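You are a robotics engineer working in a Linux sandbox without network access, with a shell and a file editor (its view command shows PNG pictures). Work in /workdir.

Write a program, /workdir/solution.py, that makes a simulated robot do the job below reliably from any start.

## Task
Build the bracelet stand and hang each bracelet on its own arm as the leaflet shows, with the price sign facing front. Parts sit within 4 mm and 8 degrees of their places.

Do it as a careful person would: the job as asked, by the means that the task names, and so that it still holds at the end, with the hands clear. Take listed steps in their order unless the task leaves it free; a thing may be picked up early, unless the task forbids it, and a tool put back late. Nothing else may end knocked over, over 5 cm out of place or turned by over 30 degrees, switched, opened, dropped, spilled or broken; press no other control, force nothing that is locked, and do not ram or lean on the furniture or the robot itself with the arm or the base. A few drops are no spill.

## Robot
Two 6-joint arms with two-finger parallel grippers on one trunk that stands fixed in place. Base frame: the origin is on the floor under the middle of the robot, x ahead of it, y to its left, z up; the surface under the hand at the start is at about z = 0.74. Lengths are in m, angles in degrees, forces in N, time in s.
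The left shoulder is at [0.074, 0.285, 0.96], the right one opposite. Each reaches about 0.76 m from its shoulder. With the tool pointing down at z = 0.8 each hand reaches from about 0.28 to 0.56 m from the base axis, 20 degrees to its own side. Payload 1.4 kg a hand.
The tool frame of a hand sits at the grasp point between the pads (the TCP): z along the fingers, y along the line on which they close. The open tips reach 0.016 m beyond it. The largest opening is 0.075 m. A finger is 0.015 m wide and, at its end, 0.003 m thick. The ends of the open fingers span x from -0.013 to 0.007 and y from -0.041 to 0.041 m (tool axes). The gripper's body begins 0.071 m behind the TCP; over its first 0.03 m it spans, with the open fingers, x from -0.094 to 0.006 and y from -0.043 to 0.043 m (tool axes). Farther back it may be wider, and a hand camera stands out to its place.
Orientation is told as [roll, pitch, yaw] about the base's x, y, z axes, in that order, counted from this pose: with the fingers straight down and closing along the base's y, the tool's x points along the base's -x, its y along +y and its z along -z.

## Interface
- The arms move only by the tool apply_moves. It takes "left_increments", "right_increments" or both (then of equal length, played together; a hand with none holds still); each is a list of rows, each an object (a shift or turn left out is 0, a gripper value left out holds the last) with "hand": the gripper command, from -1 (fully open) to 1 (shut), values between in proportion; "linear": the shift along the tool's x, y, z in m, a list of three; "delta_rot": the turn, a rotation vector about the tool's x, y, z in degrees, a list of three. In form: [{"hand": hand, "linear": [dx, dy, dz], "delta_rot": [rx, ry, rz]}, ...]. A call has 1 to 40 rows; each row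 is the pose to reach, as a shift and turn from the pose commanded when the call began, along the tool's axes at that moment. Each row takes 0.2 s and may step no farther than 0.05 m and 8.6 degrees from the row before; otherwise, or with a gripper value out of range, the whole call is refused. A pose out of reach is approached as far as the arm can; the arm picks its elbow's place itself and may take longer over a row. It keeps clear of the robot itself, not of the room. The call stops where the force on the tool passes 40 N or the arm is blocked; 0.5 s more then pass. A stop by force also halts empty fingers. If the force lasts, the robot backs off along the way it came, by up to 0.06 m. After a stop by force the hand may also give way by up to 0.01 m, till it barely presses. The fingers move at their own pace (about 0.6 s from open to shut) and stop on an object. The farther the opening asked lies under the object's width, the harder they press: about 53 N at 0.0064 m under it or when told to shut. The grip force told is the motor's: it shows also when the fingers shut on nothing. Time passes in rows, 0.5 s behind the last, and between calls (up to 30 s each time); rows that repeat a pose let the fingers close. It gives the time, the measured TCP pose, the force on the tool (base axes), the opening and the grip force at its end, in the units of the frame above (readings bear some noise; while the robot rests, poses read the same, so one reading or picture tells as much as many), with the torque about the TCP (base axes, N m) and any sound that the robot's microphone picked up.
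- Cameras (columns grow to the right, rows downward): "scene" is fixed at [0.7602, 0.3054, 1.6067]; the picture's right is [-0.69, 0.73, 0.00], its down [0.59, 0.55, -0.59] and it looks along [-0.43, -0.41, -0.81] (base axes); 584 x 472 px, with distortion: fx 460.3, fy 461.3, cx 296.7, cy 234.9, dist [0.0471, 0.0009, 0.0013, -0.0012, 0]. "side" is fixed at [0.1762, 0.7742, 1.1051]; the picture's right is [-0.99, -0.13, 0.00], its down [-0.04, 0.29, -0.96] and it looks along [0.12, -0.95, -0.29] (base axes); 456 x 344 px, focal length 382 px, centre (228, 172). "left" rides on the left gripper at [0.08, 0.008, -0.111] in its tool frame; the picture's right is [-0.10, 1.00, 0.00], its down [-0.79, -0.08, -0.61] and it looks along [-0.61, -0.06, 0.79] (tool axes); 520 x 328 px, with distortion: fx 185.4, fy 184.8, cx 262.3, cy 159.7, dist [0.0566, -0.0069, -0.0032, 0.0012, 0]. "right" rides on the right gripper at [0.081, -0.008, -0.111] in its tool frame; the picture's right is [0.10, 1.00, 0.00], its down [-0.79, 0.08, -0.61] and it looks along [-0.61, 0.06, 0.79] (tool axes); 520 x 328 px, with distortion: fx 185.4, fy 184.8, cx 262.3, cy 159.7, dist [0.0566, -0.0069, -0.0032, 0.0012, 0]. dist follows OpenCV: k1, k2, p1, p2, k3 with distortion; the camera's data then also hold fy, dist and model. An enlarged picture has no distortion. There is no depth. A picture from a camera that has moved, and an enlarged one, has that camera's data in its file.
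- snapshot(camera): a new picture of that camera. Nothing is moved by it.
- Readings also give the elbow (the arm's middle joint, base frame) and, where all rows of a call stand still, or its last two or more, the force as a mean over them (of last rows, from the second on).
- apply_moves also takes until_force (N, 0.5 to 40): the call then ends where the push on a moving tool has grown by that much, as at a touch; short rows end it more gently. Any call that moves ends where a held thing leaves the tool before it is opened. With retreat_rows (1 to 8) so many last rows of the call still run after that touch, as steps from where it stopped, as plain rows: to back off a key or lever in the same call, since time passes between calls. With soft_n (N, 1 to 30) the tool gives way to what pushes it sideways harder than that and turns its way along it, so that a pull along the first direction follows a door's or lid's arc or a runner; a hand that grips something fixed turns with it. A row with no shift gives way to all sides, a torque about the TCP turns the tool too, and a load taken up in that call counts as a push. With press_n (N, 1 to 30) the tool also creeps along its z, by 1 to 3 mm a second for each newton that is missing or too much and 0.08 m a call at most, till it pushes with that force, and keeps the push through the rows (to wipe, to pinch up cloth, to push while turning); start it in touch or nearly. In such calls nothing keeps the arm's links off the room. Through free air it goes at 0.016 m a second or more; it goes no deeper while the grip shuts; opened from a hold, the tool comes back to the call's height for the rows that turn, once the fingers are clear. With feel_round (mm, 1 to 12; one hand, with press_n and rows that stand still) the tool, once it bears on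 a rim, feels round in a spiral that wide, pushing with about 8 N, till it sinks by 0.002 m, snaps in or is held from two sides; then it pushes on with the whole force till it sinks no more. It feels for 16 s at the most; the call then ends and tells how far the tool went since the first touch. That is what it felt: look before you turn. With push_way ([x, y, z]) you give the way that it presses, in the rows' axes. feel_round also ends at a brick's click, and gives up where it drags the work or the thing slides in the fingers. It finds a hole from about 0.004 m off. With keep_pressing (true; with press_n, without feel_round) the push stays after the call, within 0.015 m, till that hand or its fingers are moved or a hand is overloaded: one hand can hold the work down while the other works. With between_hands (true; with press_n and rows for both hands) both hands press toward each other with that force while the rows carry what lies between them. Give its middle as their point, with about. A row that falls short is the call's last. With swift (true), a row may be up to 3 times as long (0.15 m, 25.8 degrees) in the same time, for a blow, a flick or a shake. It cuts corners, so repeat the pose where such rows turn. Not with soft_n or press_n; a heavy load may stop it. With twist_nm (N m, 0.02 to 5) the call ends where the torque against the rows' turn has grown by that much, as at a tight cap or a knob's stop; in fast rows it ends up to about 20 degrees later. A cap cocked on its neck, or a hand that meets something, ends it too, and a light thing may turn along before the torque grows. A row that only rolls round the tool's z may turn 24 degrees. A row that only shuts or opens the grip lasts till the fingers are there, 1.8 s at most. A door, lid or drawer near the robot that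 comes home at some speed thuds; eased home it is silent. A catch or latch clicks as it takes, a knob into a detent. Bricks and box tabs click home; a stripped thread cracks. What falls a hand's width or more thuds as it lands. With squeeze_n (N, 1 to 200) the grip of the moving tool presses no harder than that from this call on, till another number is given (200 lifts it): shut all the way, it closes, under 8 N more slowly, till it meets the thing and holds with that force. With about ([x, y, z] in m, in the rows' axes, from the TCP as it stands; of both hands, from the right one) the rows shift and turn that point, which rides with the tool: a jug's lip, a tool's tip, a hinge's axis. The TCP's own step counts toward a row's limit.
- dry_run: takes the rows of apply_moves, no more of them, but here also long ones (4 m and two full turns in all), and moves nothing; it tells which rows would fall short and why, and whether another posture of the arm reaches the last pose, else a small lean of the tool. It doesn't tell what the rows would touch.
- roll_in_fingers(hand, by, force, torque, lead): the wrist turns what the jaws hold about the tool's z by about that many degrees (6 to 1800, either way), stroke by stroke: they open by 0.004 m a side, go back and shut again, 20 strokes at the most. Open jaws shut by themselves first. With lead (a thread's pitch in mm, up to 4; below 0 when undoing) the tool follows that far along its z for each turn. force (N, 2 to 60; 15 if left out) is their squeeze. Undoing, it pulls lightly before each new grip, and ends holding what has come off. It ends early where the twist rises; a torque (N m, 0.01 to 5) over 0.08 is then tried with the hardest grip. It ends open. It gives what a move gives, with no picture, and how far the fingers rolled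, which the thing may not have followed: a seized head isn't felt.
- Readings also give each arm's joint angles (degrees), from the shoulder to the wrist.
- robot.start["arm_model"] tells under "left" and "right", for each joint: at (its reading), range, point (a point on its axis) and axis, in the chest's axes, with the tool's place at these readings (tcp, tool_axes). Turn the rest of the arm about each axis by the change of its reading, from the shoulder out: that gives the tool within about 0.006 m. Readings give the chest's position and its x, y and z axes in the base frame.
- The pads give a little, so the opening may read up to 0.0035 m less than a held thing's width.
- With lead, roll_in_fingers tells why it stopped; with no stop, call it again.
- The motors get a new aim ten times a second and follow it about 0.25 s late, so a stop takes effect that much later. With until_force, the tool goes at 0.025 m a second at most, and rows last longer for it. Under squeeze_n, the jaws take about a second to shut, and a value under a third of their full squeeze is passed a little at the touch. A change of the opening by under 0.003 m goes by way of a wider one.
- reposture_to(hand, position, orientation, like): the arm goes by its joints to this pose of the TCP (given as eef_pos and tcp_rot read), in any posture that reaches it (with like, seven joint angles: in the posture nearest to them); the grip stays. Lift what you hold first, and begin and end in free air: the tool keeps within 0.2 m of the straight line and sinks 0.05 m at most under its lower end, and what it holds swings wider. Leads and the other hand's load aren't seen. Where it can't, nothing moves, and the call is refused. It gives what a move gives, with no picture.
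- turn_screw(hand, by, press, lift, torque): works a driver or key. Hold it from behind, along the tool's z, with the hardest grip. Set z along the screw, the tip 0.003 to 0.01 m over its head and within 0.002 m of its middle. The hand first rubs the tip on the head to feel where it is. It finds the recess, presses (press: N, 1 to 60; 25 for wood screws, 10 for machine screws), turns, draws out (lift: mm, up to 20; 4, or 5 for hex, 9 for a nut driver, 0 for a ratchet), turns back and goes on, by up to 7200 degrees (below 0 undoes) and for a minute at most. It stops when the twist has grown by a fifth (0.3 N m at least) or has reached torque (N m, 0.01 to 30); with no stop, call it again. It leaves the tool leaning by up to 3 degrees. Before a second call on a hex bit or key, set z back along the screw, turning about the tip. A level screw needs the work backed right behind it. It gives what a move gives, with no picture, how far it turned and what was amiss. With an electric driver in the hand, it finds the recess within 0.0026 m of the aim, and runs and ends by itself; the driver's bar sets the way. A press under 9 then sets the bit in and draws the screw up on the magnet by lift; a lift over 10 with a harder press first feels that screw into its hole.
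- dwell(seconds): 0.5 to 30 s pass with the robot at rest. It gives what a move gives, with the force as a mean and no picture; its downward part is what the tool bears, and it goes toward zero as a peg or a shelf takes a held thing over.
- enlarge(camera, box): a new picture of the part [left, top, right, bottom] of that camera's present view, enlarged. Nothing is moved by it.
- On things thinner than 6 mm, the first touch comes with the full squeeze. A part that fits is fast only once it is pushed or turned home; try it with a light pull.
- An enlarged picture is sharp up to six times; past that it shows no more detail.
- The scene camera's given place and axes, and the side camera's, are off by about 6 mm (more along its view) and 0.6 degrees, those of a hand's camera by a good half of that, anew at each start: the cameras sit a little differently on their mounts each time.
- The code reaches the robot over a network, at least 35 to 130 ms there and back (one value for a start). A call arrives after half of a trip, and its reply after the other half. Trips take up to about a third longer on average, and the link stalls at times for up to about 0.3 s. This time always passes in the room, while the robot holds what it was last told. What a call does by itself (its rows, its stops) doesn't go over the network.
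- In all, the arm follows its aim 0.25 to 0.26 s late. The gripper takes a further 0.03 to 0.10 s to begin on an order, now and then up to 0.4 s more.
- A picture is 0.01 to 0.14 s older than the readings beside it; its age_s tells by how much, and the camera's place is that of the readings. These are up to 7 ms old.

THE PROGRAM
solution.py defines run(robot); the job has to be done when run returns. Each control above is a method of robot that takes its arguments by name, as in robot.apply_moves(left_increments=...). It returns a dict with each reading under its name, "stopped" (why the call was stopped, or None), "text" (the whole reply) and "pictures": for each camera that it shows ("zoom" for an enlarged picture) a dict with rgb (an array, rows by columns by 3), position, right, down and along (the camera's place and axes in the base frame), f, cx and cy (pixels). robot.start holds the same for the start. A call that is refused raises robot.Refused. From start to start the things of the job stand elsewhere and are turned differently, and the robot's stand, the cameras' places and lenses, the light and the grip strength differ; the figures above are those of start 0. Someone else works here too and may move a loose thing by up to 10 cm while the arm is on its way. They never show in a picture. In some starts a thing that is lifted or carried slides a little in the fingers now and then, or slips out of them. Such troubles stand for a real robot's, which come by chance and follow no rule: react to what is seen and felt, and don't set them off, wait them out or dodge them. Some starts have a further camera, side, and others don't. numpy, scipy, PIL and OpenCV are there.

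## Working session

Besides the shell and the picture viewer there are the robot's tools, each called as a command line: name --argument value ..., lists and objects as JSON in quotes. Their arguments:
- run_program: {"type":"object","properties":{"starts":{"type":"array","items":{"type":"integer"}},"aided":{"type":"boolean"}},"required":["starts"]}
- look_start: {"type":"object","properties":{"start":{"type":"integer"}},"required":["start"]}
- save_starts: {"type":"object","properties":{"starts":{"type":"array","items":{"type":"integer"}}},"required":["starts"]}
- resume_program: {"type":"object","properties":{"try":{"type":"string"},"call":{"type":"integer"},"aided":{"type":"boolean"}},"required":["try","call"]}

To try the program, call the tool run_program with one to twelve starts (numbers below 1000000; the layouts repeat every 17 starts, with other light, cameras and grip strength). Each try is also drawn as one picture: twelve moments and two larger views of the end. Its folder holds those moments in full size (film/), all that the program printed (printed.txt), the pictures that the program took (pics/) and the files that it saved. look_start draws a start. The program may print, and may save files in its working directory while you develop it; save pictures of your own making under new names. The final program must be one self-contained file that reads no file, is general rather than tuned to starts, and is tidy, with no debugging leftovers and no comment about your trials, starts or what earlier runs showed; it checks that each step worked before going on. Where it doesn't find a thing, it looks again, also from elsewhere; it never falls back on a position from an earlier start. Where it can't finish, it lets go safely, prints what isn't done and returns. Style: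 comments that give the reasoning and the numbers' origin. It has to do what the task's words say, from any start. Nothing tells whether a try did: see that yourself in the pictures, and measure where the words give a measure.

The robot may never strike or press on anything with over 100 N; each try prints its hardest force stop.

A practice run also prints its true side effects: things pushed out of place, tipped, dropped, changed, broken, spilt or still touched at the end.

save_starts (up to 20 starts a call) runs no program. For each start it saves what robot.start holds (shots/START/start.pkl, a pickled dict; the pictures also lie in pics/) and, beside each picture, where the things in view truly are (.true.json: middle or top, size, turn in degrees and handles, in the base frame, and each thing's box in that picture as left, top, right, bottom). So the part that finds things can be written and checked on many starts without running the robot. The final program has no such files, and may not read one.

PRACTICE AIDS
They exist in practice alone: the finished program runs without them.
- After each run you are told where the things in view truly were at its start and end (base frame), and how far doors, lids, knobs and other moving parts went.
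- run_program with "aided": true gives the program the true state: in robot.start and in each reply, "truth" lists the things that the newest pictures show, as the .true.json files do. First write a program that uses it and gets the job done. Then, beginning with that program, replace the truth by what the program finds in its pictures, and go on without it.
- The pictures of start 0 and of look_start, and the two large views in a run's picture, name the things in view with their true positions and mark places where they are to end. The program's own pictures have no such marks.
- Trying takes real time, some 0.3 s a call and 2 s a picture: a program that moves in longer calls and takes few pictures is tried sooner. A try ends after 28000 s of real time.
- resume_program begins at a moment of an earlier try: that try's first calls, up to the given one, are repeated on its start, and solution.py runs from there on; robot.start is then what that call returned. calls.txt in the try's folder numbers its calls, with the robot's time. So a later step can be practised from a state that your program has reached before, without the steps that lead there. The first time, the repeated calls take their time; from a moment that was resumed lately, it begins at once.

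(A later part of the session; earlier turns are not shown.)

View /workdir/v/a.png

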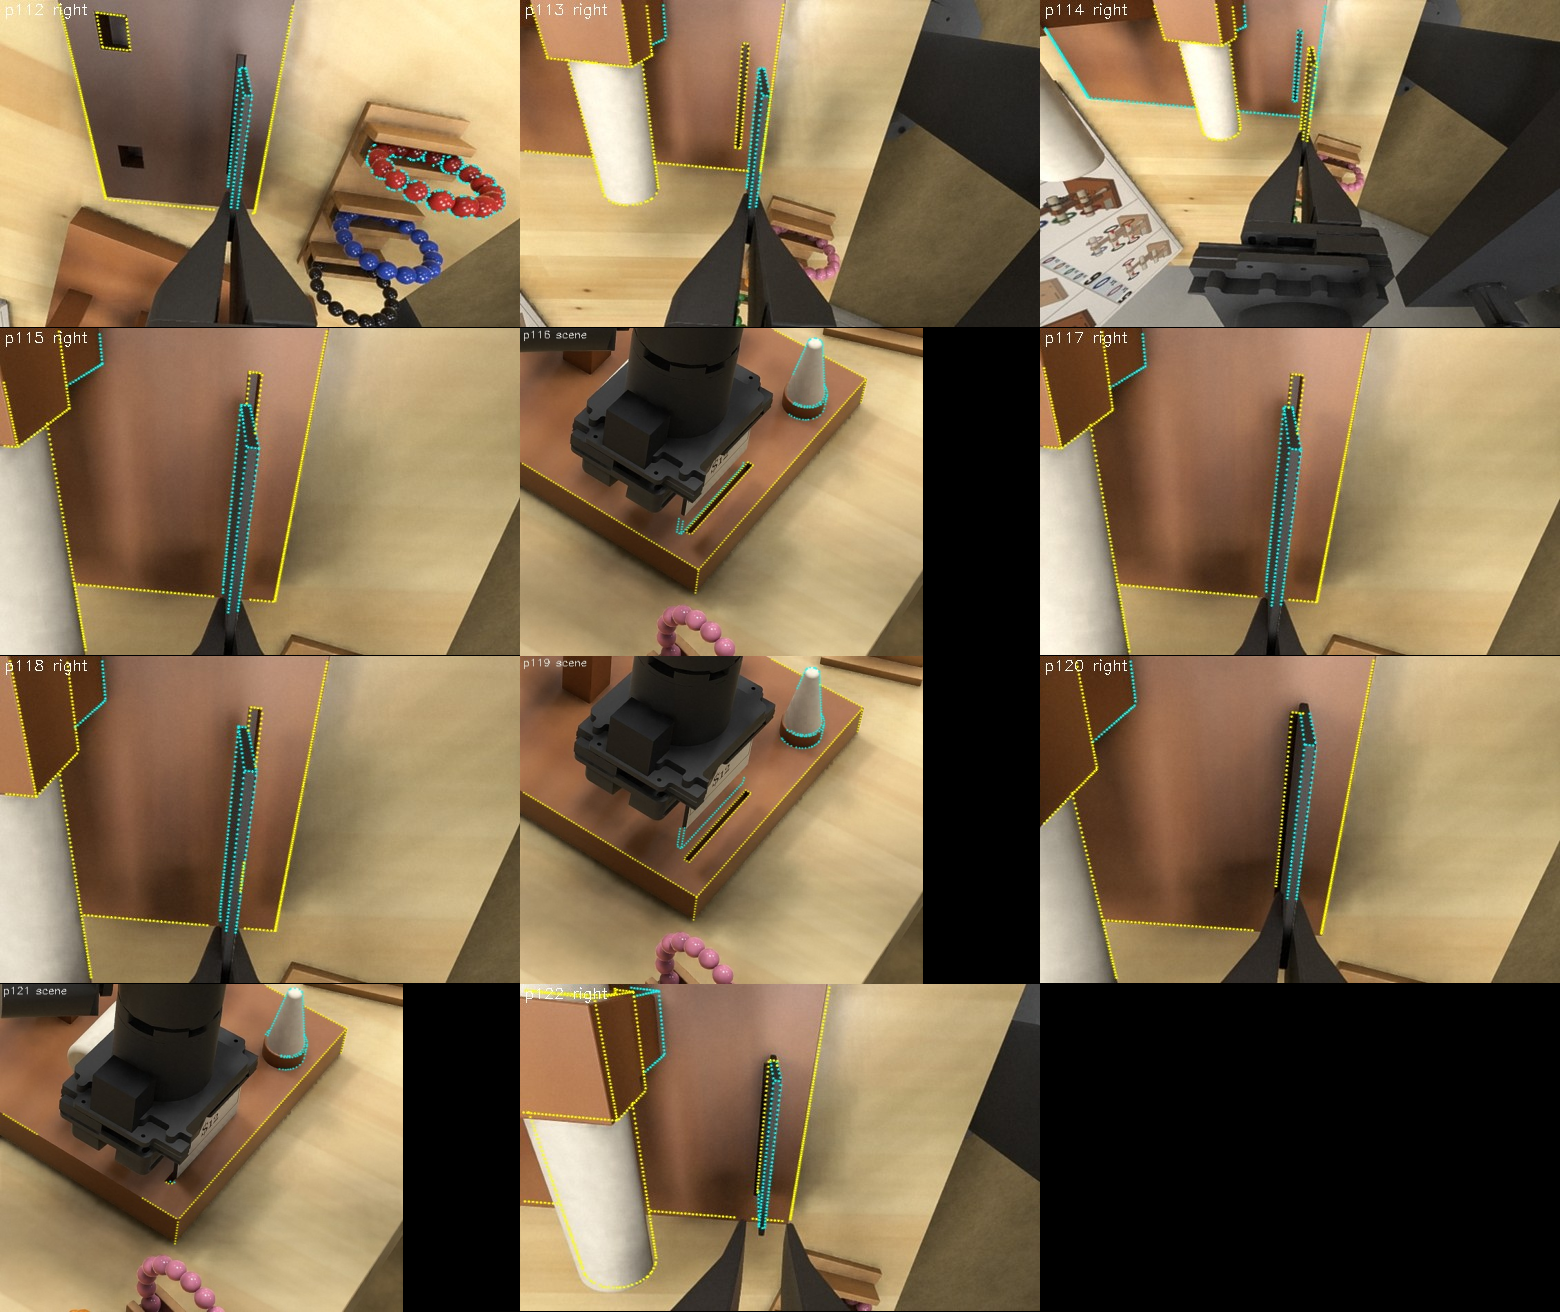

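```bash
cd /workdir; cat src/c_world.py
```

```text
# ------------------------------------------------------------------------------------ what is where

class Node:
    """A pose that the filter estimates, relative to a parent node or to the robot's base."""

    def __init__(self, world, local, covariance, parent=None):
        self.world, self.local, self.parent = world, local, parent
        self.index = world.enter(self, covariance)

    @property
    def pose(self):
        return self.local if self.parent is None else self.parent.pose @ self.local

    def jacobian(self):
        """How the state's errors move this node, as a twist in the base frame."""
        J = self.world.zeros() if self.parent is None else self.parent.jacobian()
        J[:, self.index] += adjoint(self.pose)
        return J

    def correct(self, step):
        self.local = self.local @ from_twist(step[self.index])

    def loosen(self, covariance):
        self.world.P[self.index, self.index] += covariance

    def attach(self, parent):
        """Lets the node ride on another parent from now on, keeping all that is known of its pose."""
        pose, J = self.pose, self.jacobian()
        if parent is not None:
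            J -= parent.jacobian()
        self.world.replace(self.index, adjoint(inv(pose)) @ J)
        self.parent, self.local = parent, pose if parent is None else inv(parent.pose) @ pose

    def reframe(self, turn):
        """Counts the pose in a frame so turned, which a symmetric shape allows."""
        J = self.world.zeros()
        J[:, self.index] = adjoint(inv(turn))
        self.world.replace(self.index, J)
        self.local = self.local @ turn

    def put(self, local, covariance, parent=None):
        """Forgets the pose and starts anew from this one."""
        self.world.replace(self.index, self.world.zeros())
        self.parent, self.local = parent, local
        self.loosen(covariance)

    def relative(self, other):
        """Jacobian of this node's pose against another's, in this node's axes."""
        return adjoint(inv(self.pose)) @ (self.jacobian() - other.jacobian())


class Body(Node):
    """A thing of the scene. give is the covariance of the shift that a nudge or a slip might cause."""
    # A body whose place is not known is kept far overhead, out of sight and out of the way.
    NOWHERE = at(z=10)

    def __init__(self, world, kind, local=NOWHERE):
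        super().__init__(world, local, spread(0, 0))
        self.kind, self.shape, self.give = kind, SHAPES[kind], spread(0, 0)
        world.bodies.append(self)

    @property
    def lost(self):
        return self.pose[2, 3] > 5

    @property
    def bears(self):
        return any(b.parent is self for b in self.world.bodies)

    @property
    def root(self):
        return self.parent.root if isinstance(self.parent, Body) else self

    @property
    def obstacle(self):
        """Shape and pose to keep clear of. The least touch turns a bracelet that hangs, so it counts as thicker."""
        return SHAPES["halo"] if self.kind in BRACELETS and isinstance(self.parent, Body) else self.shape, self.pose

    def reframe(self, turn):
        super().reframe(turn)
        self.give = adjoint(inv(turn)) @ self.give @ adjoint(inv(turn)).T

    def put(self, local, covariance, parent=None):
        super().put(local, covariance, parent)
        self.give = covariance


class Fingertip:
    """A finger as a thing to be seen: matching it ties the hand's camera to the pads."""
    shape, kind = SHAPES["fingertip"], "fingertip"

    def __init__(self, arm, sign):
        self.arm, self.sign = arm, sign

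    @property
    def pose(self):
        return self.arm.pose @ np.diag([1.0, self.sign, 1, 1]) @ at(y=self.arm.opening / 2)

    def relative(self, other):
        mirror = np.diag([1.0, self.sign, 1, self.sign, 1, self.sign])
        frame = self.arm.pose @ at(y=self.sign * self.arm.opening / 2)
        return mirror @ adjoint(inv(frame)) @ (self.arm.jacobian() - other.jacobian())


class Arm:
    """An arm as the filter sees it: true joint = reading + constant bias + wander - slack."""
    # In degrees, from pictures of a fixed thing in many postures: two standard deviations, how far a motor
    # can turn before its link follows, and how much of that slack is left after a move.
    BIAS = np.array([0.7, 1.3, 1.0, 2.0, 1.5, 2.5])
    WANDER = np.array([0.2, 0.25, 0.25, 0.35, 0.3, 0.25])
    FREE_PLAY = np.array([0.16, 0.06, 0.08, 0.1, 0.16, 0.16])
    BACKLASH = np.array([0.09, 0, 0, 0, 0.055, 0.07])

    def __init__(self, world, name, reading):
        self.world, self.name, self.side = world, name, SIDES[name]
        self.bias, self.wander, self.slack = np.zeros((3, 6))
        self.index = world.enter(self, np.diag(np.radians(np.r_[self.BIAS, self.WANDER]) ** 2))
        self.wander_index = slice(self.index.start + 6, self.index.stop)
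        self.q = self.seen_q = inverse(self.side, self.read_pose(reading))
        self.read(reading)
        self.held = None

    def read_pose(self, reading):
        roll, pitch, yaw = reading[self.name + "_tcp_rot"]
        return at(*reading[self.name + "_eef_pos"]) @ rz(yaw) @ ry(pitch) @ rx(roll) @ DOWN

    def read(self, reading):
        q = inverse(self.side, self.read_pose(reading))
        if not np.isnan(q).any():
            self.slack, self.q = np.clip(self.slack + q - self.q, -self.FREE_PLAY, self.FREE_PLAY), q
        self.opening = reading[self.name + "_grip_width"]
        self.grip_force = reading[self.name + "_grip_force"]
        self.wrench = np.r_[reading[self.name + "_wrist_force"], reading[self.name + "_moment"]]
        self.pose = forward(self.side, self.angles)

    def age(self):
        """Forgets as much of the wander as the arm's travel since the last picture warrants."""
        keep = np.exp(-0.5 * (norm(self.q - self.seen_q) / 30) ** 2)
        fresh = self.WANDER ** 2 * (1 - keep ** 2) + np.minimum(abs(self.q - self.seen_q) / 3, 0.04) ** 2
        P, i = self.world.P, self.wander_index
        P[i] *= keep
        P[:, i] *= keep
        P[i, i] += np.diag(fresh + 0.004 ** 2) * np.radians(1) ** 2
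        self.wander, self.seen_q = self.wander * keep, self.q
        self.pose = forward(self.side, self.angles)

    def loosen(self, share):
        self.world.P[self.wander_index, self.wander_index] += np.diag(np.radians(self.WANDER) ** 2) * share

    def jacobian(self):
        J = self.world.zeros()
        J[:, self.index] = np.tile(jacobian(self.side, self.angles), 2)
        return J

    def correct(self, step):
        step = np.degrees(step[self.index])
        self.bias, self.wander = self.bias + step[:6], self.wander + step[6:]
        self.pose = forward(self.side, self.angles)

    @property
    def angles(self):
        return self.q + self.bias + self.wander - self.slack

    def balls(self):
        return arm_balls(self.side, self.angles, self.opening)


def camera_pose(picture):
    T = at(*picture["position"])
    u, _, v = np.linalg.svd(np.array([picture["right"], picture["down"], picture["along"]]).T)
    T[:3, :3] = u @ v
    return T


class World:
    """The Kalman filter over all nodes."""
    SIZE = 480

    def __init__(self, robot):
        self.robot, start = robot, robot.start
        self.P, self.owners = np.zeros((self.SIZE, self.SIZE)), [None] * self.SIZE
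        self.bodies, self.views = [], []
        self.arms = [Hand(self, name, start) for name in SIDES]
        self.cameras, self.lenses = {}, start["pictures"]
        # The mounts' errors are those that the robot's description gives, largest along the view.
        for name, arm in zip((*SIDES, "scene"), (*self.arms, None)):
            picture = start["pictures"][name]
            self.cameras[name] = (
                Node(self, camera_pose(picture), spread([0.006, 0.006, 0.012], 0.6)) if arm is None else
                Node(self, inv(arm.read_pose(start)) @ camera_pose(picture), spread([0.003, 0.003, 0.005], 0.4), arm))

    def call(self, control, **arguments):
        try:
            reply = getattr(self.robot, control)(**arguments)
        except self.robot.Refused as refusal:
            raise Trouble(f"{control} was refused: {refusal}") from refusal
        for arm in self.arms:
            if arm.name + "_eef_pos" in reply:
                arm.read(reply)
        return reply

    def zeros(self):
        return np.zeros((6, self.SIZE))

    def enter(self, owner, covariance):
        n = len(covariance)
        first = next(i for i in range(0, self.SIZE, 6) if not any(self.owners[i:i + n]))
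        index = slice(first, first + n)
        self.owners[index] = [owner] * n
        self.P[index, index] = covariance
        return index

    def remove(self, node):
        for body in self.bodies:
            if body.parent is node:
                body.attach(node.parent)
        for group in (self.bodies, self.views):
            if node in group:
                group.remove(node)
        self.replace(node.index, self.zeros())
        self.owners[node.index] = [None] * 6

    def replace(self, index, J):
        """Makes the errors at index equal to J times the present errors."""
        rows = J @ self.P
        self.P[index], self.P[:, index] = rows, rows.T
        self.P[index, index] = rows @ J.T

    def update(self, A, S, solution, H):
        """Takes in a fit of the quantities A @ state, which had the prior S and gained the information H."""
        PA = self.P @ A.T
        step = PA @ np.linalg.solve(S, solution)
        self.P -= PA @ np.linalg.solve(np.eye(len(S)) + H @ S, H) @ PA.T
        self.P = (self.P + self.P.T) / 2
        for owner in dict.fromkeys(self.owners):
            if owner is not None:
                owner.correct(step)

    def constrain(self, node, other, local, covariance):
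        """Takes in that a node has about this pose in the frame of another."""
        A = node.relative(other)
        S, H = A @ self.P @ A.T + 1e-14 * np.eye(6), np.linalg.inv(covariance)
        miss = to_twist(inv(node.pose) @ other.pose @ local)
        self.update(A, S, S @ np.linalg.solve(S + covariance, miss), H)

    def snapshot(self):
        return self.P.copy(), [(owner, dict(vars(owner))) for owner in dict.fromkeys(self.owners) if owner]

    def restore(self, snapshot):
        self.P = snapshot[0].copy()
        for owner, state in snapshot[1]:
            vars(owner).update(state)

    def doubt(self, node, other):
        """Covariance of a node's pose against another's."""
        A = node.relative(other)
        return A @ self.P @ A.T


# ------------------------------------------------------------------------------------------ pictures

class View(Node):
    """An undistorted picture. Taken off its camera, it stays in the filter and serves for things found later."""

    def __init__(self, world, name, picture):
        for arm in world.arms:
            arm.age()
        camera = world.cameras[name]
        super().__init__(world, EYE, spread(0.0001, 0.015), camera)
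        self.name, self.matched = name, {}
        self.rgb, self.f = np.ascontiguousarray(picture["rgb"]), picture["f"]
        self.centre = np.array([picture["cx"], picture["cy"]])
        self.size = np.array(self.rgb.shape[1::-1])
        # The arms as they stood, in the camera's frame; another arm's place is known less well.
        to_camera, self.blinds, balls = inv(self.pose), [], []
        for arm in world.arms:
            own = camera.parent is arm
            self.blinds += [(SHAPES["finger"], to_camera @ Fingertip(arm, sign).pose, 0.0012 if own else 0.003)
                            for sign in (1, -1)] + [(SHAPES["palm"], to_camera @ arm.pose, 0.003)]
            if not own:
                balls.append(np.c_[apply(to_camera, arm.balls()), RADII][:PALM.start + 7])
        self.blinds.append((SHAPES["trunk"], to_camera, 0.006))
        self.balls = np.vstack(balls)
        world.views.append(self)

    def pixels(self, points):
        return points[..., :2] / np.maximum(points[..., 2:], 1e-3) * self.f + self.centre

    def shows(self, points, things, robot=True):
        """Whether points in the camera's frame are in the picture, with no (shape, pose, grow) before them."""
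        u = self.pixels(points)
        index = np.flatnonzero((points[:, 2] > 0.02) & (u > 3).all(1) & (u < self.size - 4).all(1))
        if robot:
            index = index[~behind_balls(points[index], np.zeros(3), self.balls[:, :3], self.balls[:, 3])]
        for shape, T, grow in things + self.blinds * robot:
            back = inv(T)
            index = index[~shape.hides(apply(back, points[index]), back[:3, 3], grow)]
        shown = np.zeros(len(points), bool)
        shown[index] = True
        return shown

    def trace(self, shape, T, things, robot=True):
        """Points 4 pixels apart on a shape's visible edges: in its frame, in the picture, and their normals."""
        edges = shape.outline(inv(T)[:3, 3])
        seen = apply(T, edges)
        depths = np.maximum(seen[:, :2, 2], 0.03).prod(1)
        lengths = norm(np.cross(seen[:, 0], seen[:, 1]), axis=1) / depths * self.f / 4
        ends = np.cumsum(lengths)
        marks = np.arange(0.5, ends[-1])
        i = np.searchsorted(ends, marks)
        points = edges[i, 1] + ((ends[i] - marks) / lengths[i])[:, None] * (edges[i, 0] - edges[i, 1])
        shown = self.shows(apply(T, points), things + [(shape, T, -2e-4)], robot)
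        points, i = points[shown], i[shown]
        u = self.pixels(apply(T, points))
        along = self.pixels(apply(T, points + 1e-3 * (edges[i, 1] - edges[i, 0]))) - u
        normals = along[:, ::-1] * [-1, 1] / (norm(along, axis=1)[:, None] + 1e-12)
        outward = (normals * (u - self.pixels(seen[i, 2]))).sum(1, keepdims=True) > 0
        return points, u, np.where(outward, normals, -normals)

    def edges_near(self, u, normals, reach, dark):
        """Offsets and weights of the five strongest edges along each normal; if dark, only out of black."""
        steps = np.arange(-reach - 2, reach + 2.1, 0.5)
        across = u[:, None] + steps[:, None] * normals[:, None]
        along = (normals[:, ::-1] * [-1, 1])[:, None]
        profile = sum(cv2.remap(self.rgb, (across + k * along).astype(np.float32), None, cv2.INTER_LINEAR,
                                borderMode=cv2.BORDER_REPLICATE).astype(np.float32) for k in (-1.3, 0, 1.3))
        profile = np.log(profile / 3 + 20)
        slope = 2 * gaussian_filter1d(profile, 1.4, axis=1, order=1, mode="nearest")
        g = norm(slope, axis=2)
        if dark:
            g *= (slope.sum(2) > 0) & (np.roll(profile[..., 0], 6, 1) < np.log(125))
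        peaks = np.where((g[:, 1:-1] > g[:, :-2]) & (g[:, 1:-1] >= g[:, 2:]), g[:, 1:-1], 0)
        rows, i = np.arange(len(g))[:, None], np.argsort(-peaks, 1)[:, :5]
        a, b, c = g[rows, i], g[rows, i + 1], g[rows, i + 2]
        strength = peaks[rows, i] ** 2
        # Wood grain and noise stay under some 5 % a pixel.
        return steps[i + 1] + 0.25 * np.clip((a - c) / (a - 2 * b + c - 1e-9), -2, 2), strength / (strength + 0.06 ** 2)

    @cached_property
    def clear(self):
        """Mask of the pixels that the robot leaves free, and the table's points under every third pixel."""
        u = np.stack(np.meshgrid(*[np.arange(1, n, 3) for n in self.size]), -1)
        rays = np.c_[(u.reshape(-1, 2) - self.centre) / self.f, np.ones(u.size // 2)]
        points = rays * np.clip((TABLE - self.pose[2, 3]) / np.minimum(rays @ self.pose[2, :3], -1e-3), 0, 2)[:, None]
        return self.shows(points, []).reshape(u.shape[:2]), apply(self.pose, points).reshape(*u.shape[:2], 3)

    @cached_property
    def paints(self):
        """For each paint, how likely each pixel shows it (0 to 255)."""
        free, ground = self.clear
        levels = np.log(cv2.GaussianBlur(self.rgb, (0, 0), 0.6).astype(np.float32) + 8)
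        # Most of the work area is bare table, whose colour tells the exposure and the cast.
        work = free & (abs(ground[..., 0] - 0.5) < 0.19) & (abs(ground[..., 1] + 0.05) < 0.6)
        sample = levels[1::3, 1::3][work if work.sum() > 50 else free]
        redness = sample[:, 0] - sample[:, 1]
        yellow = (redness < 0.33) & (sample[:, 1] - sample[:, 2] > 0.17) & (sample[:, 1] > np.median(sample[:, 1]) - 0.1)
        levels -= np.median(sample[yellow] if yellow.sum() > 20 else sample, 0)
        light, red, blue = levels.mean(2), levels[..., 0] - levels[..., 1], levels[..., 2] - levels[..., 1]
        odds = {}
        for paint, l, r, b, r_slope, b_slope, *sigmas in PAINTS:
            sl, sr, sb = (1.25 * x + 0.006 for x in sigmas)
            d = light - l
            far = (d / sl) ** 2 + ((red - r - r_slope * d) / sr) ** 2 + ((blue - b - b_slope * d) / sb) ** 2
            odds[paint] = odds.get(paint, 0) + (1 + far / 5) ** -4 / (sl * sr * sb)
        total = sum(odds.values()) + 0.3
        return {paint: (255 * p / total).astype(np.uint8) for paint, p in odds.items()}

    def covers(self, body):
        """Mask of the pixels that a body covers, a little widened."""
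        mask = np.zeros(self.rgb.shape[:2], np.uint8)
        for piece in (p for solid in body.shape.solids for p in solid.pieces):
            corners = apply(inv(self.pose) @ body.pose, piece)
            if corners[:, 2].min() > 0.02:
                cv2.fillConvexPoly(mask, cv2.convexHull(self.pixels(corners).round().astype(np.int32)), 1)
        return cv2.dilate(mask, np.ones((5, 5), np.uint8)) > 0


# Colours against the table's, as logarithms, measured under many lights: brightness, red over green,
# blue over green, how the last two change with brightness, and the three standard deviations.
PAINTS = [("table", 0.00, 0.00, 0.00, -0.12, 0.20, 0.11, 0.02, 0.04),
          ("wood", -0.84, 0.30, -0.22, -0.18, 0.34, 0.32, 0.04, 0.07),
          ("wood", -0.38, 0.23, -0.05, -0.18, 0.35, 0.17, 0.03, 0.05),
          ("linen", 0.12, -0.08, 0.20, -0.14, 0.19, 0.18, 0.02, 0.03),
          ("tray", -0.44, 0.11, -0.03, -0.17, 0.29, 0.28, 0.03, 0.07),
          ("dark", -0.72, 0.09, 0.14, -0.17, 0.40, 0.25, 0.03, 0.06),
          ("pink", -0.30, 0.32, 0.38, -0.16, 0.21, 0.28, 0.06, 0.11),
          ("orange", -0.65, 0.33, -0.59, -0.16, 0.52, 0.32, 0.05, 0.21),
          ("green", -0.73, -0.59, -0.26, -0.03, 0.34, 0.27, 0.20, 0.07),
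          ("blue", -0.73, -0.30, 0.94, -0.16, -0.04, 0.30, 0.12, 0.16),
          ("red", -0.87, 0.78, 0.09, -0.39, 0.31, 0.34, 0.19, 0.12),
          ("black", -1.25, 0.01, 0.17, -0.14, 0.14, 0.40, 0.07, 0.15)]


class Match:
    """Fits the poses of some bodies to the edges in one view, within what the filter allows.

    Each body has seven unknowns: its twist against the camera, and by how many pixels its outline is
    too wide. The last keeps blur and rounded corners from being read as a change of distance.
    support is the share of each outline that lies on an edge, length its number of points. weakest is
    that share among the points that tell of one motion, for the worst motion: a post that has slid along
    itself still has most of its outline on edges, but not its ends.
    """

    def __init__(self, view, bodies, tries=1, enough=0.85):
        world = view.world
        self.view, self.bodies = view, bodies
        to_camera = inv(view.pose)
        self.poses = [to_camera @ b.pose for b in bodies]
        self.others = [(b.shape, to_camera @ b.pose, 0.0015) for b in world.bodies if b not in bodies]
        self.A = np.vstack([np.vstack([b.relative(view), np.zeros(world.SIZE)]) for b in bodies])
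        # No shape is true to better than some 0.1 mm (a finger's slopes to some degrees), and no picture
        # to better than a part of a pixel.
        noise = []
        for body, T in zip(bodies, self.poses):
            pixel = norm(T[:3, 3]) / view.f
            shift = 1e-4 + 0.3 * pixel
            tilt = 0.04 if isinstance(body, Fingertip) else shift / body.shape.radius
            noise += [shift] * 3 + [tilt] * 3 + [0.3 + 1.2e-4 / pixel]
        self.S = self.A @ world.P @ self.A.T + np.diag(noise) ** 2
        self.prior = np.linalg.inv(self.S)
        best = None
        # A fit from afar may catch on the wrong edges, so a poor one is tried again from other guesses.
        for attempt in range(tries):
            self.x = np.linalg.cholesky(self.S) @ RANDOM.normal(size=len(self.S)) * (attempt > 0)
            self.support, self.weakest, self.length = np.zeros((3, len(bodies)))
            self.blur = 0
            for narrow in (0.5 if attempt else 1, 0.25, 0):
                self.sweep(narrow)
            merit = self.score - 0.003 * self.x @ self.prior @ self.x
            if best is None or merit > best[0]:
                best = merit, self.x, self.H, self.support, self.weakest, self.length
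            if best[0] > enough or self.blur < 1.5:
                break
        _, self.x, self.H, self.support, self.weakest, self.length = best

    @property
    def quality(self):
        return 0.6 * self.support + 0.4 * self.weakest

    @property
    def score(self):
        return self.quality @ self.length / (self.length.sum() + 4)

    def moved(self, k):
        return self.poses[k] @ from_twist(self.x[7 * k:7 * k + 6])

    def slopes(self, T, points, normals):
        """Pixels of the points, and how a twist and a widening move them along their normals."""
        c = apply(T, points)
        g = (np.c_[normals, -(normals * c[:, :2]).sum(1) / c[:, 2]] * self.view.f / c[:, 2:]) @ T[:3, :3]
        return self.view.pixels(c), np.c_[g, np.cross(points, g), np.ones(len(g))]

    def sweep(self, narrow):
        """Finds the edges near the present outlines and settles on them, from coarse to fine."""
        view, found = self.view, {}
        things = [(b.shape, self.moved(k), -2e-4) for k, b in enumerate(self.bodies)]
        for k, body in enumerate(self.bodies):
            T, block, tip = things[k][1], slice(7 * k, 7 * k + 7), isinstance(body, Fingertip)
            points, u, normals = view.trace(body.shape, T, self.others + things[:k] + things[k + 1:], not tip)
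            keep = points[:, 2] > -0.012 if tip else np.ones(len(points), bool)
            self.length[k], self.support[k], self.weakest[k] = keep.sum(), 0, 0
            if keep.sum() >= 8:
                points, u, normals = points[keep], u[keep], normals[keep]
                J = self.slopes(T, points, normals)[1]
                sigma = np.clip(narrow * np.sqrt(((J @ self.S[block, block]) * J).sum(1).mean()), 1.0, 14)
                found[k] = (points, u, normals, sigma, *view.edges_near(u, normals, int(2.5 * sigma) + 1, tip))
                self.blur = max(self.blur, sigma)
        for share in np.linspace(1, 0, 6):
            self.H, pull = 0 * self.S, np.zeros(len(self.S))
            for k, (points, u, normals, sigma, offsets, weights) in found.items():
                block, width = slice(7 * k, 7 * k + 7), max(0.7, 1.3 * sigma * 0.35 ** (1 - share))
                now, J = self.slopes(self.moved(k), points, normals)
                misses = offsets - (((now - u) * normals).sum(1) + self.x[7 * k + 6])[:, None]
                w = weights * np.exp(-0.5 * (misses / width) ** 2)
                total = w.sum(1)
                trust = total / (total + 0.3)
                if not share:
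                    self.rate(k, J[:, :6], trust > 0.35)
                # Neighbouring points err alike, so each counts as less sharp than it is.
                Jw = J.T * trust / (1.5 * width) ** 2
                self.H[block, block], pull[block] = Jw @ J, Jw @ ((w * misses).sum(1) / (total + 1e-9))
            self.x = self.x + np.linalg.solve(self.H + self.prior, pull - self.prior @ self.x)

    def rate(self, k, J, on):
        # Two points' worth of trust is given to every motion, so that one which barely shows doesn't count.
        scale = self.view.f / norm(apply(self.poses[k], [self.bodies[k].shape.middle]))
        floor = 2 * np.diag(np.repeat([scale, scale * self.bodies[k].shape.radius], 3) ** 2)
        self.support[k] = on.mean()
        self.weakest[k] = eigh(J[on].T @ J[on] + floor, J.T @ J + floor, eigvals_only=True)[0]

    def commit(self):
        self.view.world.update(self.A, self.S, self.x, self.H)
        self.view.matched = {**self.view.matched, **dict(zip(self.bodies, zip(self.support, self.weakest, self.length)))}
```

```bash
cd /workdir; cat src/d_finding.py src/f_looking.py
```

```text
# ------------------------------------------------------------------------------------- finding things

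GRID = 0.004
WORK_AREA = (0.12, 0.96, -0.76, 0.64)
FIXTURES = ("leaflet", "carton")


class Evidence:
    """How well some views agree that a place holds a paint that no known thing accounts for."""

    def __init__(self, views, area, without=None):
        self.xs, self.ys = np.arange(*area[:2], GRID), np.arange(*area[2:], GRID)
        self.views, self.layers, self.images = views, {}, {}
        self.slim = without is not None and without.shape.draw is not None
        self.covers = [[(b, v.covers(b)) for b in v.world.bodies if b is not without] for v in views]

    def sees(self, point):
        """In how many of the views a point is not hidden."""
        return sum(v.shows(apply(inv(v.pose), [point]), [(b.shape, inv(v.pose) @ b.pose, 0.002) for b, _ in covers])[0]
                   for v, covers in zip(self.views, self.covers))

    def image(self, k, paint):
        """Two channels: the paint's likelihood times the pixel's weight, and that weight."""
        if (k, paint) not in self.images:
            view = self.views[k]
            p = view.paints[paint]
            weight = cv2.resize(view.clear[0].astype(np.uint8) * 255, None, fx=3, fy=3, interpolation=cv2.INTER_NEAREST)
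            weight = np.pad(weight, (0, 2))[:p.shape[0], :p.shape[1]]
            for body, mask in self.covers[k]:
                alike = any(s.paint == paint for s in body.shape.solids)
                weight[mask] = 0 if alike else np.minimum(weight[mask], p[mask])
            self.images[k, paint] = np.dstack([cv2.multiply(p, weight, scale=1 / 255), weight])
        return self.images[k, paint]

    def layer(self, paint, z):
        z = round(z / 0.005) * 0.005
        if (paint, z) not in self.layers:
            total = np.zeros((len(self.ys), len(self.xs), 2), np.float32)
            cells = np.array([[GRID, 0, self.xs[0]], [0, GRID, self.ys[0]], [0, 0, z], [0, 0, 1]])
            for k, view in enumerate(self.views):
                to_camera = inv(view.pose)[:3] @ cells
                lens = np.array([[view.f, 0, view.centre[0]], [0, view.f, view.centre[1]], [0, 0, 1]])
                seen = cv2.warpPerspective(self.image(k, paint), lens @ to_camera, total.shape[1::-1],
                                           flags=cv2.INTER_LINEAR | cv2.WARP_INVERSE_MAP)
                depth = to_camera[2, 0] * np.arange(len(self.xs)) + to_camera[2, 1] * np.arange(len(self.ys))[:, None]
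                total += seen * (depth + to_camera[2, 2] > 0.03)[..., None]
            layer = total[..., 0] / (total[..., 1] + 180)
            # No part is 5 cm thick, so a broad patch of its colour is wall or floor.
            self.layers[paint, z] = cv2.morphologyEx(layer, cv2.MORPH_TOPHAT, np.ones((13, 13))) if self.slim else layer
        return self.layers[paint, z]

    def score(self, shape, pose):
        places = apply(pose, [p for _, p in shape.spots])
        i = np.clip(np.searchsorted(self.xs, places[:, 0] - GRID / 2), 0, len(self.xs) - 1)
        j = np.clip(np.searchsorted(self.ys, places[:, 1] - GRID / 2), 0, len(self.ys) - 1)
        return np.mean([self.layer(paint, z)[row, column]
                        for (paint, _), z, row, column in zip(shape.spots, places[:, 2], j, i)])

    def candidates(self, shape, rest, count, swing=180):
        """The best (score, pose) for a shape in a resting pose, over all places and headings."""
        spots = apply(rest, [p for _, p in shape.spots])
        pad = int(abs(spots[:, :2]).max() * 1.5 / GRID) + 1
        layers = [np.pad(self.layer(paint, z), pad) for (paint, _), z in zip(shape.spots, spots[:, 2])]
        rows, columns = len(self.ys), len(self.xs)
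        best, heading = np.zeros((rows, columns)), np.zeros((rows, columns))
        for yaw in np.arange(-swing, swing, np.clip(2 * GRID / shape.radius * 57, 4, 12) // 2 * 2):
            steps = pad + np.round(apply(rz(yaw), spots)[:, :2] / GRID).astype(int)
            score = sum(layer[j:j + rows, i:i + columns] for layer, (i, j) in zip(layers, steps)) / len(layers)
            heading[score > best] = yaw
            best = np.maximum(best, score)
        peaks = np.argwhere((best == maximum_filter(best, max(7, int(shape.radius / GRID / 3)))) & (best > 0.15))
        found = [(best[j, i], at(self.xs[i], self.ys[j]) @ rz(heading[j, i]) @ rest) for j, i in peaks]
        return sorted(found, key=lambda c: -c[0])[:count]


def resting(pose, shift, degrees, rock=0.2):
    """Covariance, in its own axes, of a thing that lies on a level surface."""
    A = adjoint(inv(at(*pose[:3, 3])) @ pose)
    return A.T @ spread([shift, shift, 0.0003], [rock, rock, degrees]) @ A


def in_sight(view, body):
    """Roughly how many pixels of the body's outline a view could show."""
    spots = apply(inv(view.pose) @ body.pose, [p for _, p in body.shape.spots])
    return view.shows(spots, []).mean() * body.shape.radius * view.f / norm(spots.mean(0))


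def confirm(body, views, most=5, tries=4, unseen=0):
    """Fits a body in the views that show it best.

    Gives the share of its outlines that lie on edges, which tends to unseen where little of it shows.
    """
    ranked = sorted(((in_sight(v, body), v) for v in views if body not in v.matched), key=lambda r: -r[0])
    found, total = 0, 8 + 22 * unseen
    for size, view in ranked[:most]:
        if size > 3:
            match = Match(view, [body], tries)
            found, total = found + match.support[0] * match.length[0], total + match.length[0]
            if match.support[0] > 0.6:
                match.commit()
    return (found + 30 * unseen) / total


def best_guess(body, views, guesses, most=4, tries=4):
    """Puts the body at the best of some (colour score, pose, covariance, parent); gives its edge support."""
    world = body.world
    before, best = world.snapshot(), (0, 0, None)
    for colour, *guess in guesses:
        if colour + 1 > best[0]:
            body.put(*guess)
            for view in views:
                view.matched = {b: m for b, m in view.matched.items() if b is not body}
            support = confirm(body, views, most, tries)
            if colour + support > best[0]:
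                best = colour + support, support, world.snapshot()
            world.restore(before)
    if best[2] is not None:
        world.restore(best[2])
    return best[1]


def guesses_for(body, evidence, anyhow):
    """Likely places of a body, best first: (colour score, pose, covariance, parent).

    Unless anyhow, it is taken to stand as it was laid out.
    """
    kind, shape, guesses = body.kind, body.shape, []
    others = [b for b in body.world.bodies if b is not body]
    if kind in FIXTURES:
        # These face the robot. Their colours are those of the wall and the table, so only edges tell.
        return [(score / 3, pose, spread([0.015, 0.03, 0.0003], [0.2, 0.2, 4]), None)
                for score, pose in evidence.candidates(shape, at(z=TABLE), 10, 16)]
    for rack in (b for b in others if b.kind == "rack"):
        for seat in RACK_SEATS.get(kind, ()):
            if all(gap(b.pose, rack.pose @ seat)[0] > 0.01 for b in others):
                # The sign has play in its slot, and the cone may face any way.
                guesses.append((evidence.score(shape, rack.pose @ seat) + 0.25, seat,
                                spread(0.0005, [2.0 if kind == "sign" else 0.4, 0.4, 0.7]), rack))
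    slabs = [b for b in others if b.kind in ("base", "rack")]

    def possible(pose, level):
        middle = apply(pose, [shape.middle])[0]
        borne = any(b.shape.distance(apply(inv(b.pose), [[*middle[:2], TABLE + 0.01]])) < 0 for b in slabs)
        # The leaflet's pictures and the wall behind it are full of look-alikes.
        behind = any(x > -0.005 and abs(y) < 0.3 for b in others if b.kind == "leaflet" and not b.lost
                     for x, y, _ in apply(inv(b.pose), [middle]))
        return borne == (level > TABLE) and (
            shape.draw is None or 0.17 < middle[0] < 0.78 and not behind and evidence.sees(middle) > 1)

    for level in (TABLE, TABLE + 0.025)[:1 + anyhow]:
        for rest in shape.rests if anyhow else shape.rests[:1]:
            found = (c for c in evidence.candidates(shape, at(z=level) @ rest, 80) if possible(c[1], level))
            for score, pose in islice(found, {"base": 1, "rack": 3}.get(kind, 8)):
                middle = apply(pose, [shape.middle])[0]
                # Colours alone tell neither an end from the other nor the turn of so slim a thing as a post.
                upright = kind in POSTS and abs(pose[2, 2]) > 0.9
                for yaw in (0, 30, 60) if upright else (0, 180) if kind in ("base", "rack") else (0,):
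                    turned = at(*middle) @ rz(yaw) @ at(*-middle) @ pose
                    covariance = resting(turned, 0.003 + shape.radius / 16, 12 if upright else 4)
                    if kind in BRACELETS:
                        covariance += spread(0.0007, [2, 6, 0])
                    # The rack's ends are told apart by what stands in it.
                    filled = sum(max(evidence.score(SHAPES[part], turned @ seat) for seat in RACK_SEATS[part])
                                 for part in ("tall post", "medium post")) if kind == "rack" else 0
                    guesses.append((score + filled / 2, turned, covariance, None))
    return sorted(guesses, key=lambda g: -g[0])[:16]


# -------------------------------------------------------------------------------------------- looking

def raw_pixels(lens, camera, points):
    """Where points fall in a camera's plain picture, and whether they are within it."""
    c = apply(inv(camera), points)
    flat = c[:, :2] / np.maximum(c[:, 2:], 1e-3)
    k1, k2 = lens.get("dist", (0, 0))[:2]
    r2 = np.minimum((flat ** 2).sum(1, keepdims=True), 3)
    u = flat * (1 + k1 * r2 + k2 * r2 ** 2) * lens["f"] + [lens["cx"], lens["cy"]]
    return u, ((u > 4) & (u < np.array(lens["rgb"].shape[1::-1]) - 5)).all(1)


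def unhidden(eye, points, things):
    free = np.ones(len(points), bool)
    for shape, T in things:
        back = inv(T)
        free &= ~shape.hides(apply(back, points), apply(back, [eye])[0], -0.001)
    return free


def share_seen(world, name, points, *without):
    """The share of some points that a camera sees, were it not for the bodies named."""
    camera = world.cameras[name].pose
    things = [(b.shape, b.pose) for b in world.bodies if b not in without]
    things += [(Balls(arm.balls(), RADII), EYE) for arm in world.arms]
    return np.mean(raw_pixels(world.lenses[name], camera, points)[1] & unhidden(camera[:3, 3], points, things))


def picture(world, name, points=None):
    """A new view of all that a camera sees, or an enlarged one of some points."""
    lens = world.lenses[name]
    size = np.array(lens["rgb"].shape[1::-1])
    low, high = 0 * size, size
    if points is not None:
        u = np.clip(raw_pixels(lens, world.cameras[name].pose, points)[0], 0, size)
        # Enlarging gains detail up to six times.
        span = size * np.clip(((np.ptp(u, axis=0) + 8) / size).max(), 1 / 6, 1)
        low = np.clip((u.max(0) + u.min(0) - span) / 2, 0, size - span)
        high = low + span
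    reply = world.call("enlarge", camera=name, box=[int(round(x)) for x in (*low, *high)])
    return View(world, name, reply["pictures"]["zoom"])


def cube(pose, half):
    return apply(pose, np.array(rectangle(2, 2, -1) + rectangle(2, 2, 1)) * half)


def hull_of(body, margin=0.012):
    return cube(body.pose @ at(*body.shape.middle), np.ptp(body.shape.corners, axis=0) / 2 + margin)


def in_hand(local, shift, degrees):
    """Covariance of a held part, in its own axes, from standard deviations in the tool's."""
    A = adjoint(inv(local))
    return A @ spread(shift, degrees) @ A.T


def neighbours(world, centre, *without):
    near = [(b.shape.distance(apply(inv(b.pose), [centre]))[0], b) for b in world.bodies
            if b.kind not in FIXTURES + ("slot",) and b not in without]
    return [b for distance, b in sorted(near, key=lambda n: n[0])[:6] if distance < 0.1]


def ray(camera, body):
    """The direction in which a body has a camera, in the body's axes."""
    eye = (inv(body.pose) @ camera.pose)[:3, 3]
    return eye / norm(eye)


def edge_on(camera, body):
    """Whether a camera sees a bracelet from its own plane, where a shift by a whole bead goes unnoticed."""
    return body.kind in BRACELETS and abs(ray(camera, body)[1]) < 0.25


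def second_fit(view, body, shifted):
    """Matches a body that fits poorly; if shifted, also as if it, what bears it or the looking arm had moved."""
    world = view.world
    # What is joined to it must fit as well. Where that has been seen in its place, only the body can have moved.
    kin = [b for b in world.bodies if b is not body and b.root is body.root and in_sight(view, b) > 3]
    steady = any(view.matched.get(b, (0, 0, 0))[2] > 30 for b in kin)
    bodies = [body] + [b for b in kin if not steady and b.kind not in BRACELETS][:4]
    tries = 12 if body.kind in BRACELETS else 4
    best = Match(view, bodies, tries)
    for size in (0.3, 1) * (shifted and not edge_on(view, body)):
        if best.quality[0] < 0.72:
            before, node = world.snapshot(), body
            while isinstance(node, Body) and (node is body or not steady):
                node.loosen(node.give * size ** 2)
                node = node.parent
            for arm in {body.root.parent, view.parent.parent} - {None}:
                arm.loosen(4 * size ** 2)
            match = Match(view, bodies, int(5 * tries * size))
            if (match.quality[0] > max(best.quality[0] + 0.12, 0.72) and match.score > best.score + 0.03
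                    and match.length[0] > 0.6 * best.length[0]):
                best = match
            else:
                world.restore(before)
    good = best.support[0] > 0.58 and best.weakest[0] > 0.25
    if good:
        best.commit()
    return bool(good)


def fit(view, bodies, extras=(), shifted=True):
    """Matches bodies, and extras where they fit. Tells for each body: True, False, or None if it is unseen."""
    verdict, together = dict.fromkeys(bodies), [*bodies, *extras]
    while together:
        match = Match(view, together, 4)
        seen = [b for b, length in zip(together, match.length) if length >= 8]
        good = [b for b, quality in zip(together, match.quality) if quality > (0.8 if b in bodies else 0.7)]
        verdict.update({b: b in good for b, length in zip(together, match.length) if length >= 16 and b in bodies})
        if good == seen:
            match.commit()
            break
        together = good
    return {b: second_fit(view, b, shifted) if seen is False else seen for b, seen in verdict.items()}


def look(world, name, bodies, points, enlarged=True, shifted=True):
    """Takes a picture and matches the bodies named, along with what else stands about the points."""
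    view = picture(world, name, points if enlarged else None)
    verdict = fit(view, bodies, neighbours(world, points.mean(0), *bodies), shifted)
    world.remove(view)
    return verdict


def go_and_see(hand, points, *without, across=np.zeros((3, 1)), floor=TABLE):
    """Brings the hand's camera to where it sees the points, best at right angles to the columns of across."""
    world, n, centre = hand.world, 1500, points.mean(0)
    mount = world.cameras[hand.name].local
    # The upper third of the picture is free of the fingers.
    rays = np.c_[uniform(-0.6, 0.6, n), uniform(-0.6, -0.25, n), np.ones(n)]
    ranges = uniform(0.17, 0.42, n)
    spots = apply(mount, rays / norm(rays, axis=1)[:, None] * ranges[:, None])
    poses = tool(*centre, uniform(-180, 180, n), uniform(0, 80, n)) @ rz(uniform(-100, 100, n)) @ at(*-spots.T)
    q, eyes = inverse(hand.side, poses), (poses @ mount)[:, :3, 3]
    costs = 8 * ranges + norm((q - hand.angles) * hand.LEVER, axis=1) + uniform(0, 0.3, n)
    costs += 3 * norm((eyes - centre) / ranges[:, None] @ across, axis=1)
    order = np.flatnonzero((headroom(q) > 4) & (poses[:, 2, 3] > floor + 0.04))
    order = order[np.argsort(costs[order])][:300]
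    obstacles = hand.obstacles()
    things = hand.obstacles(*without)
    order = order[hand.room(q[order], obstacles) > 0.025] if len(order) else order
    for i in sorted(order[:80], key=lambda i: costs[i] - 4 * unhidden(eyes[i], points, things).mean())[:3]:
        try:
            hand.travel(poses[i])
            return True
        except Trouble:
            pass
    return False
```

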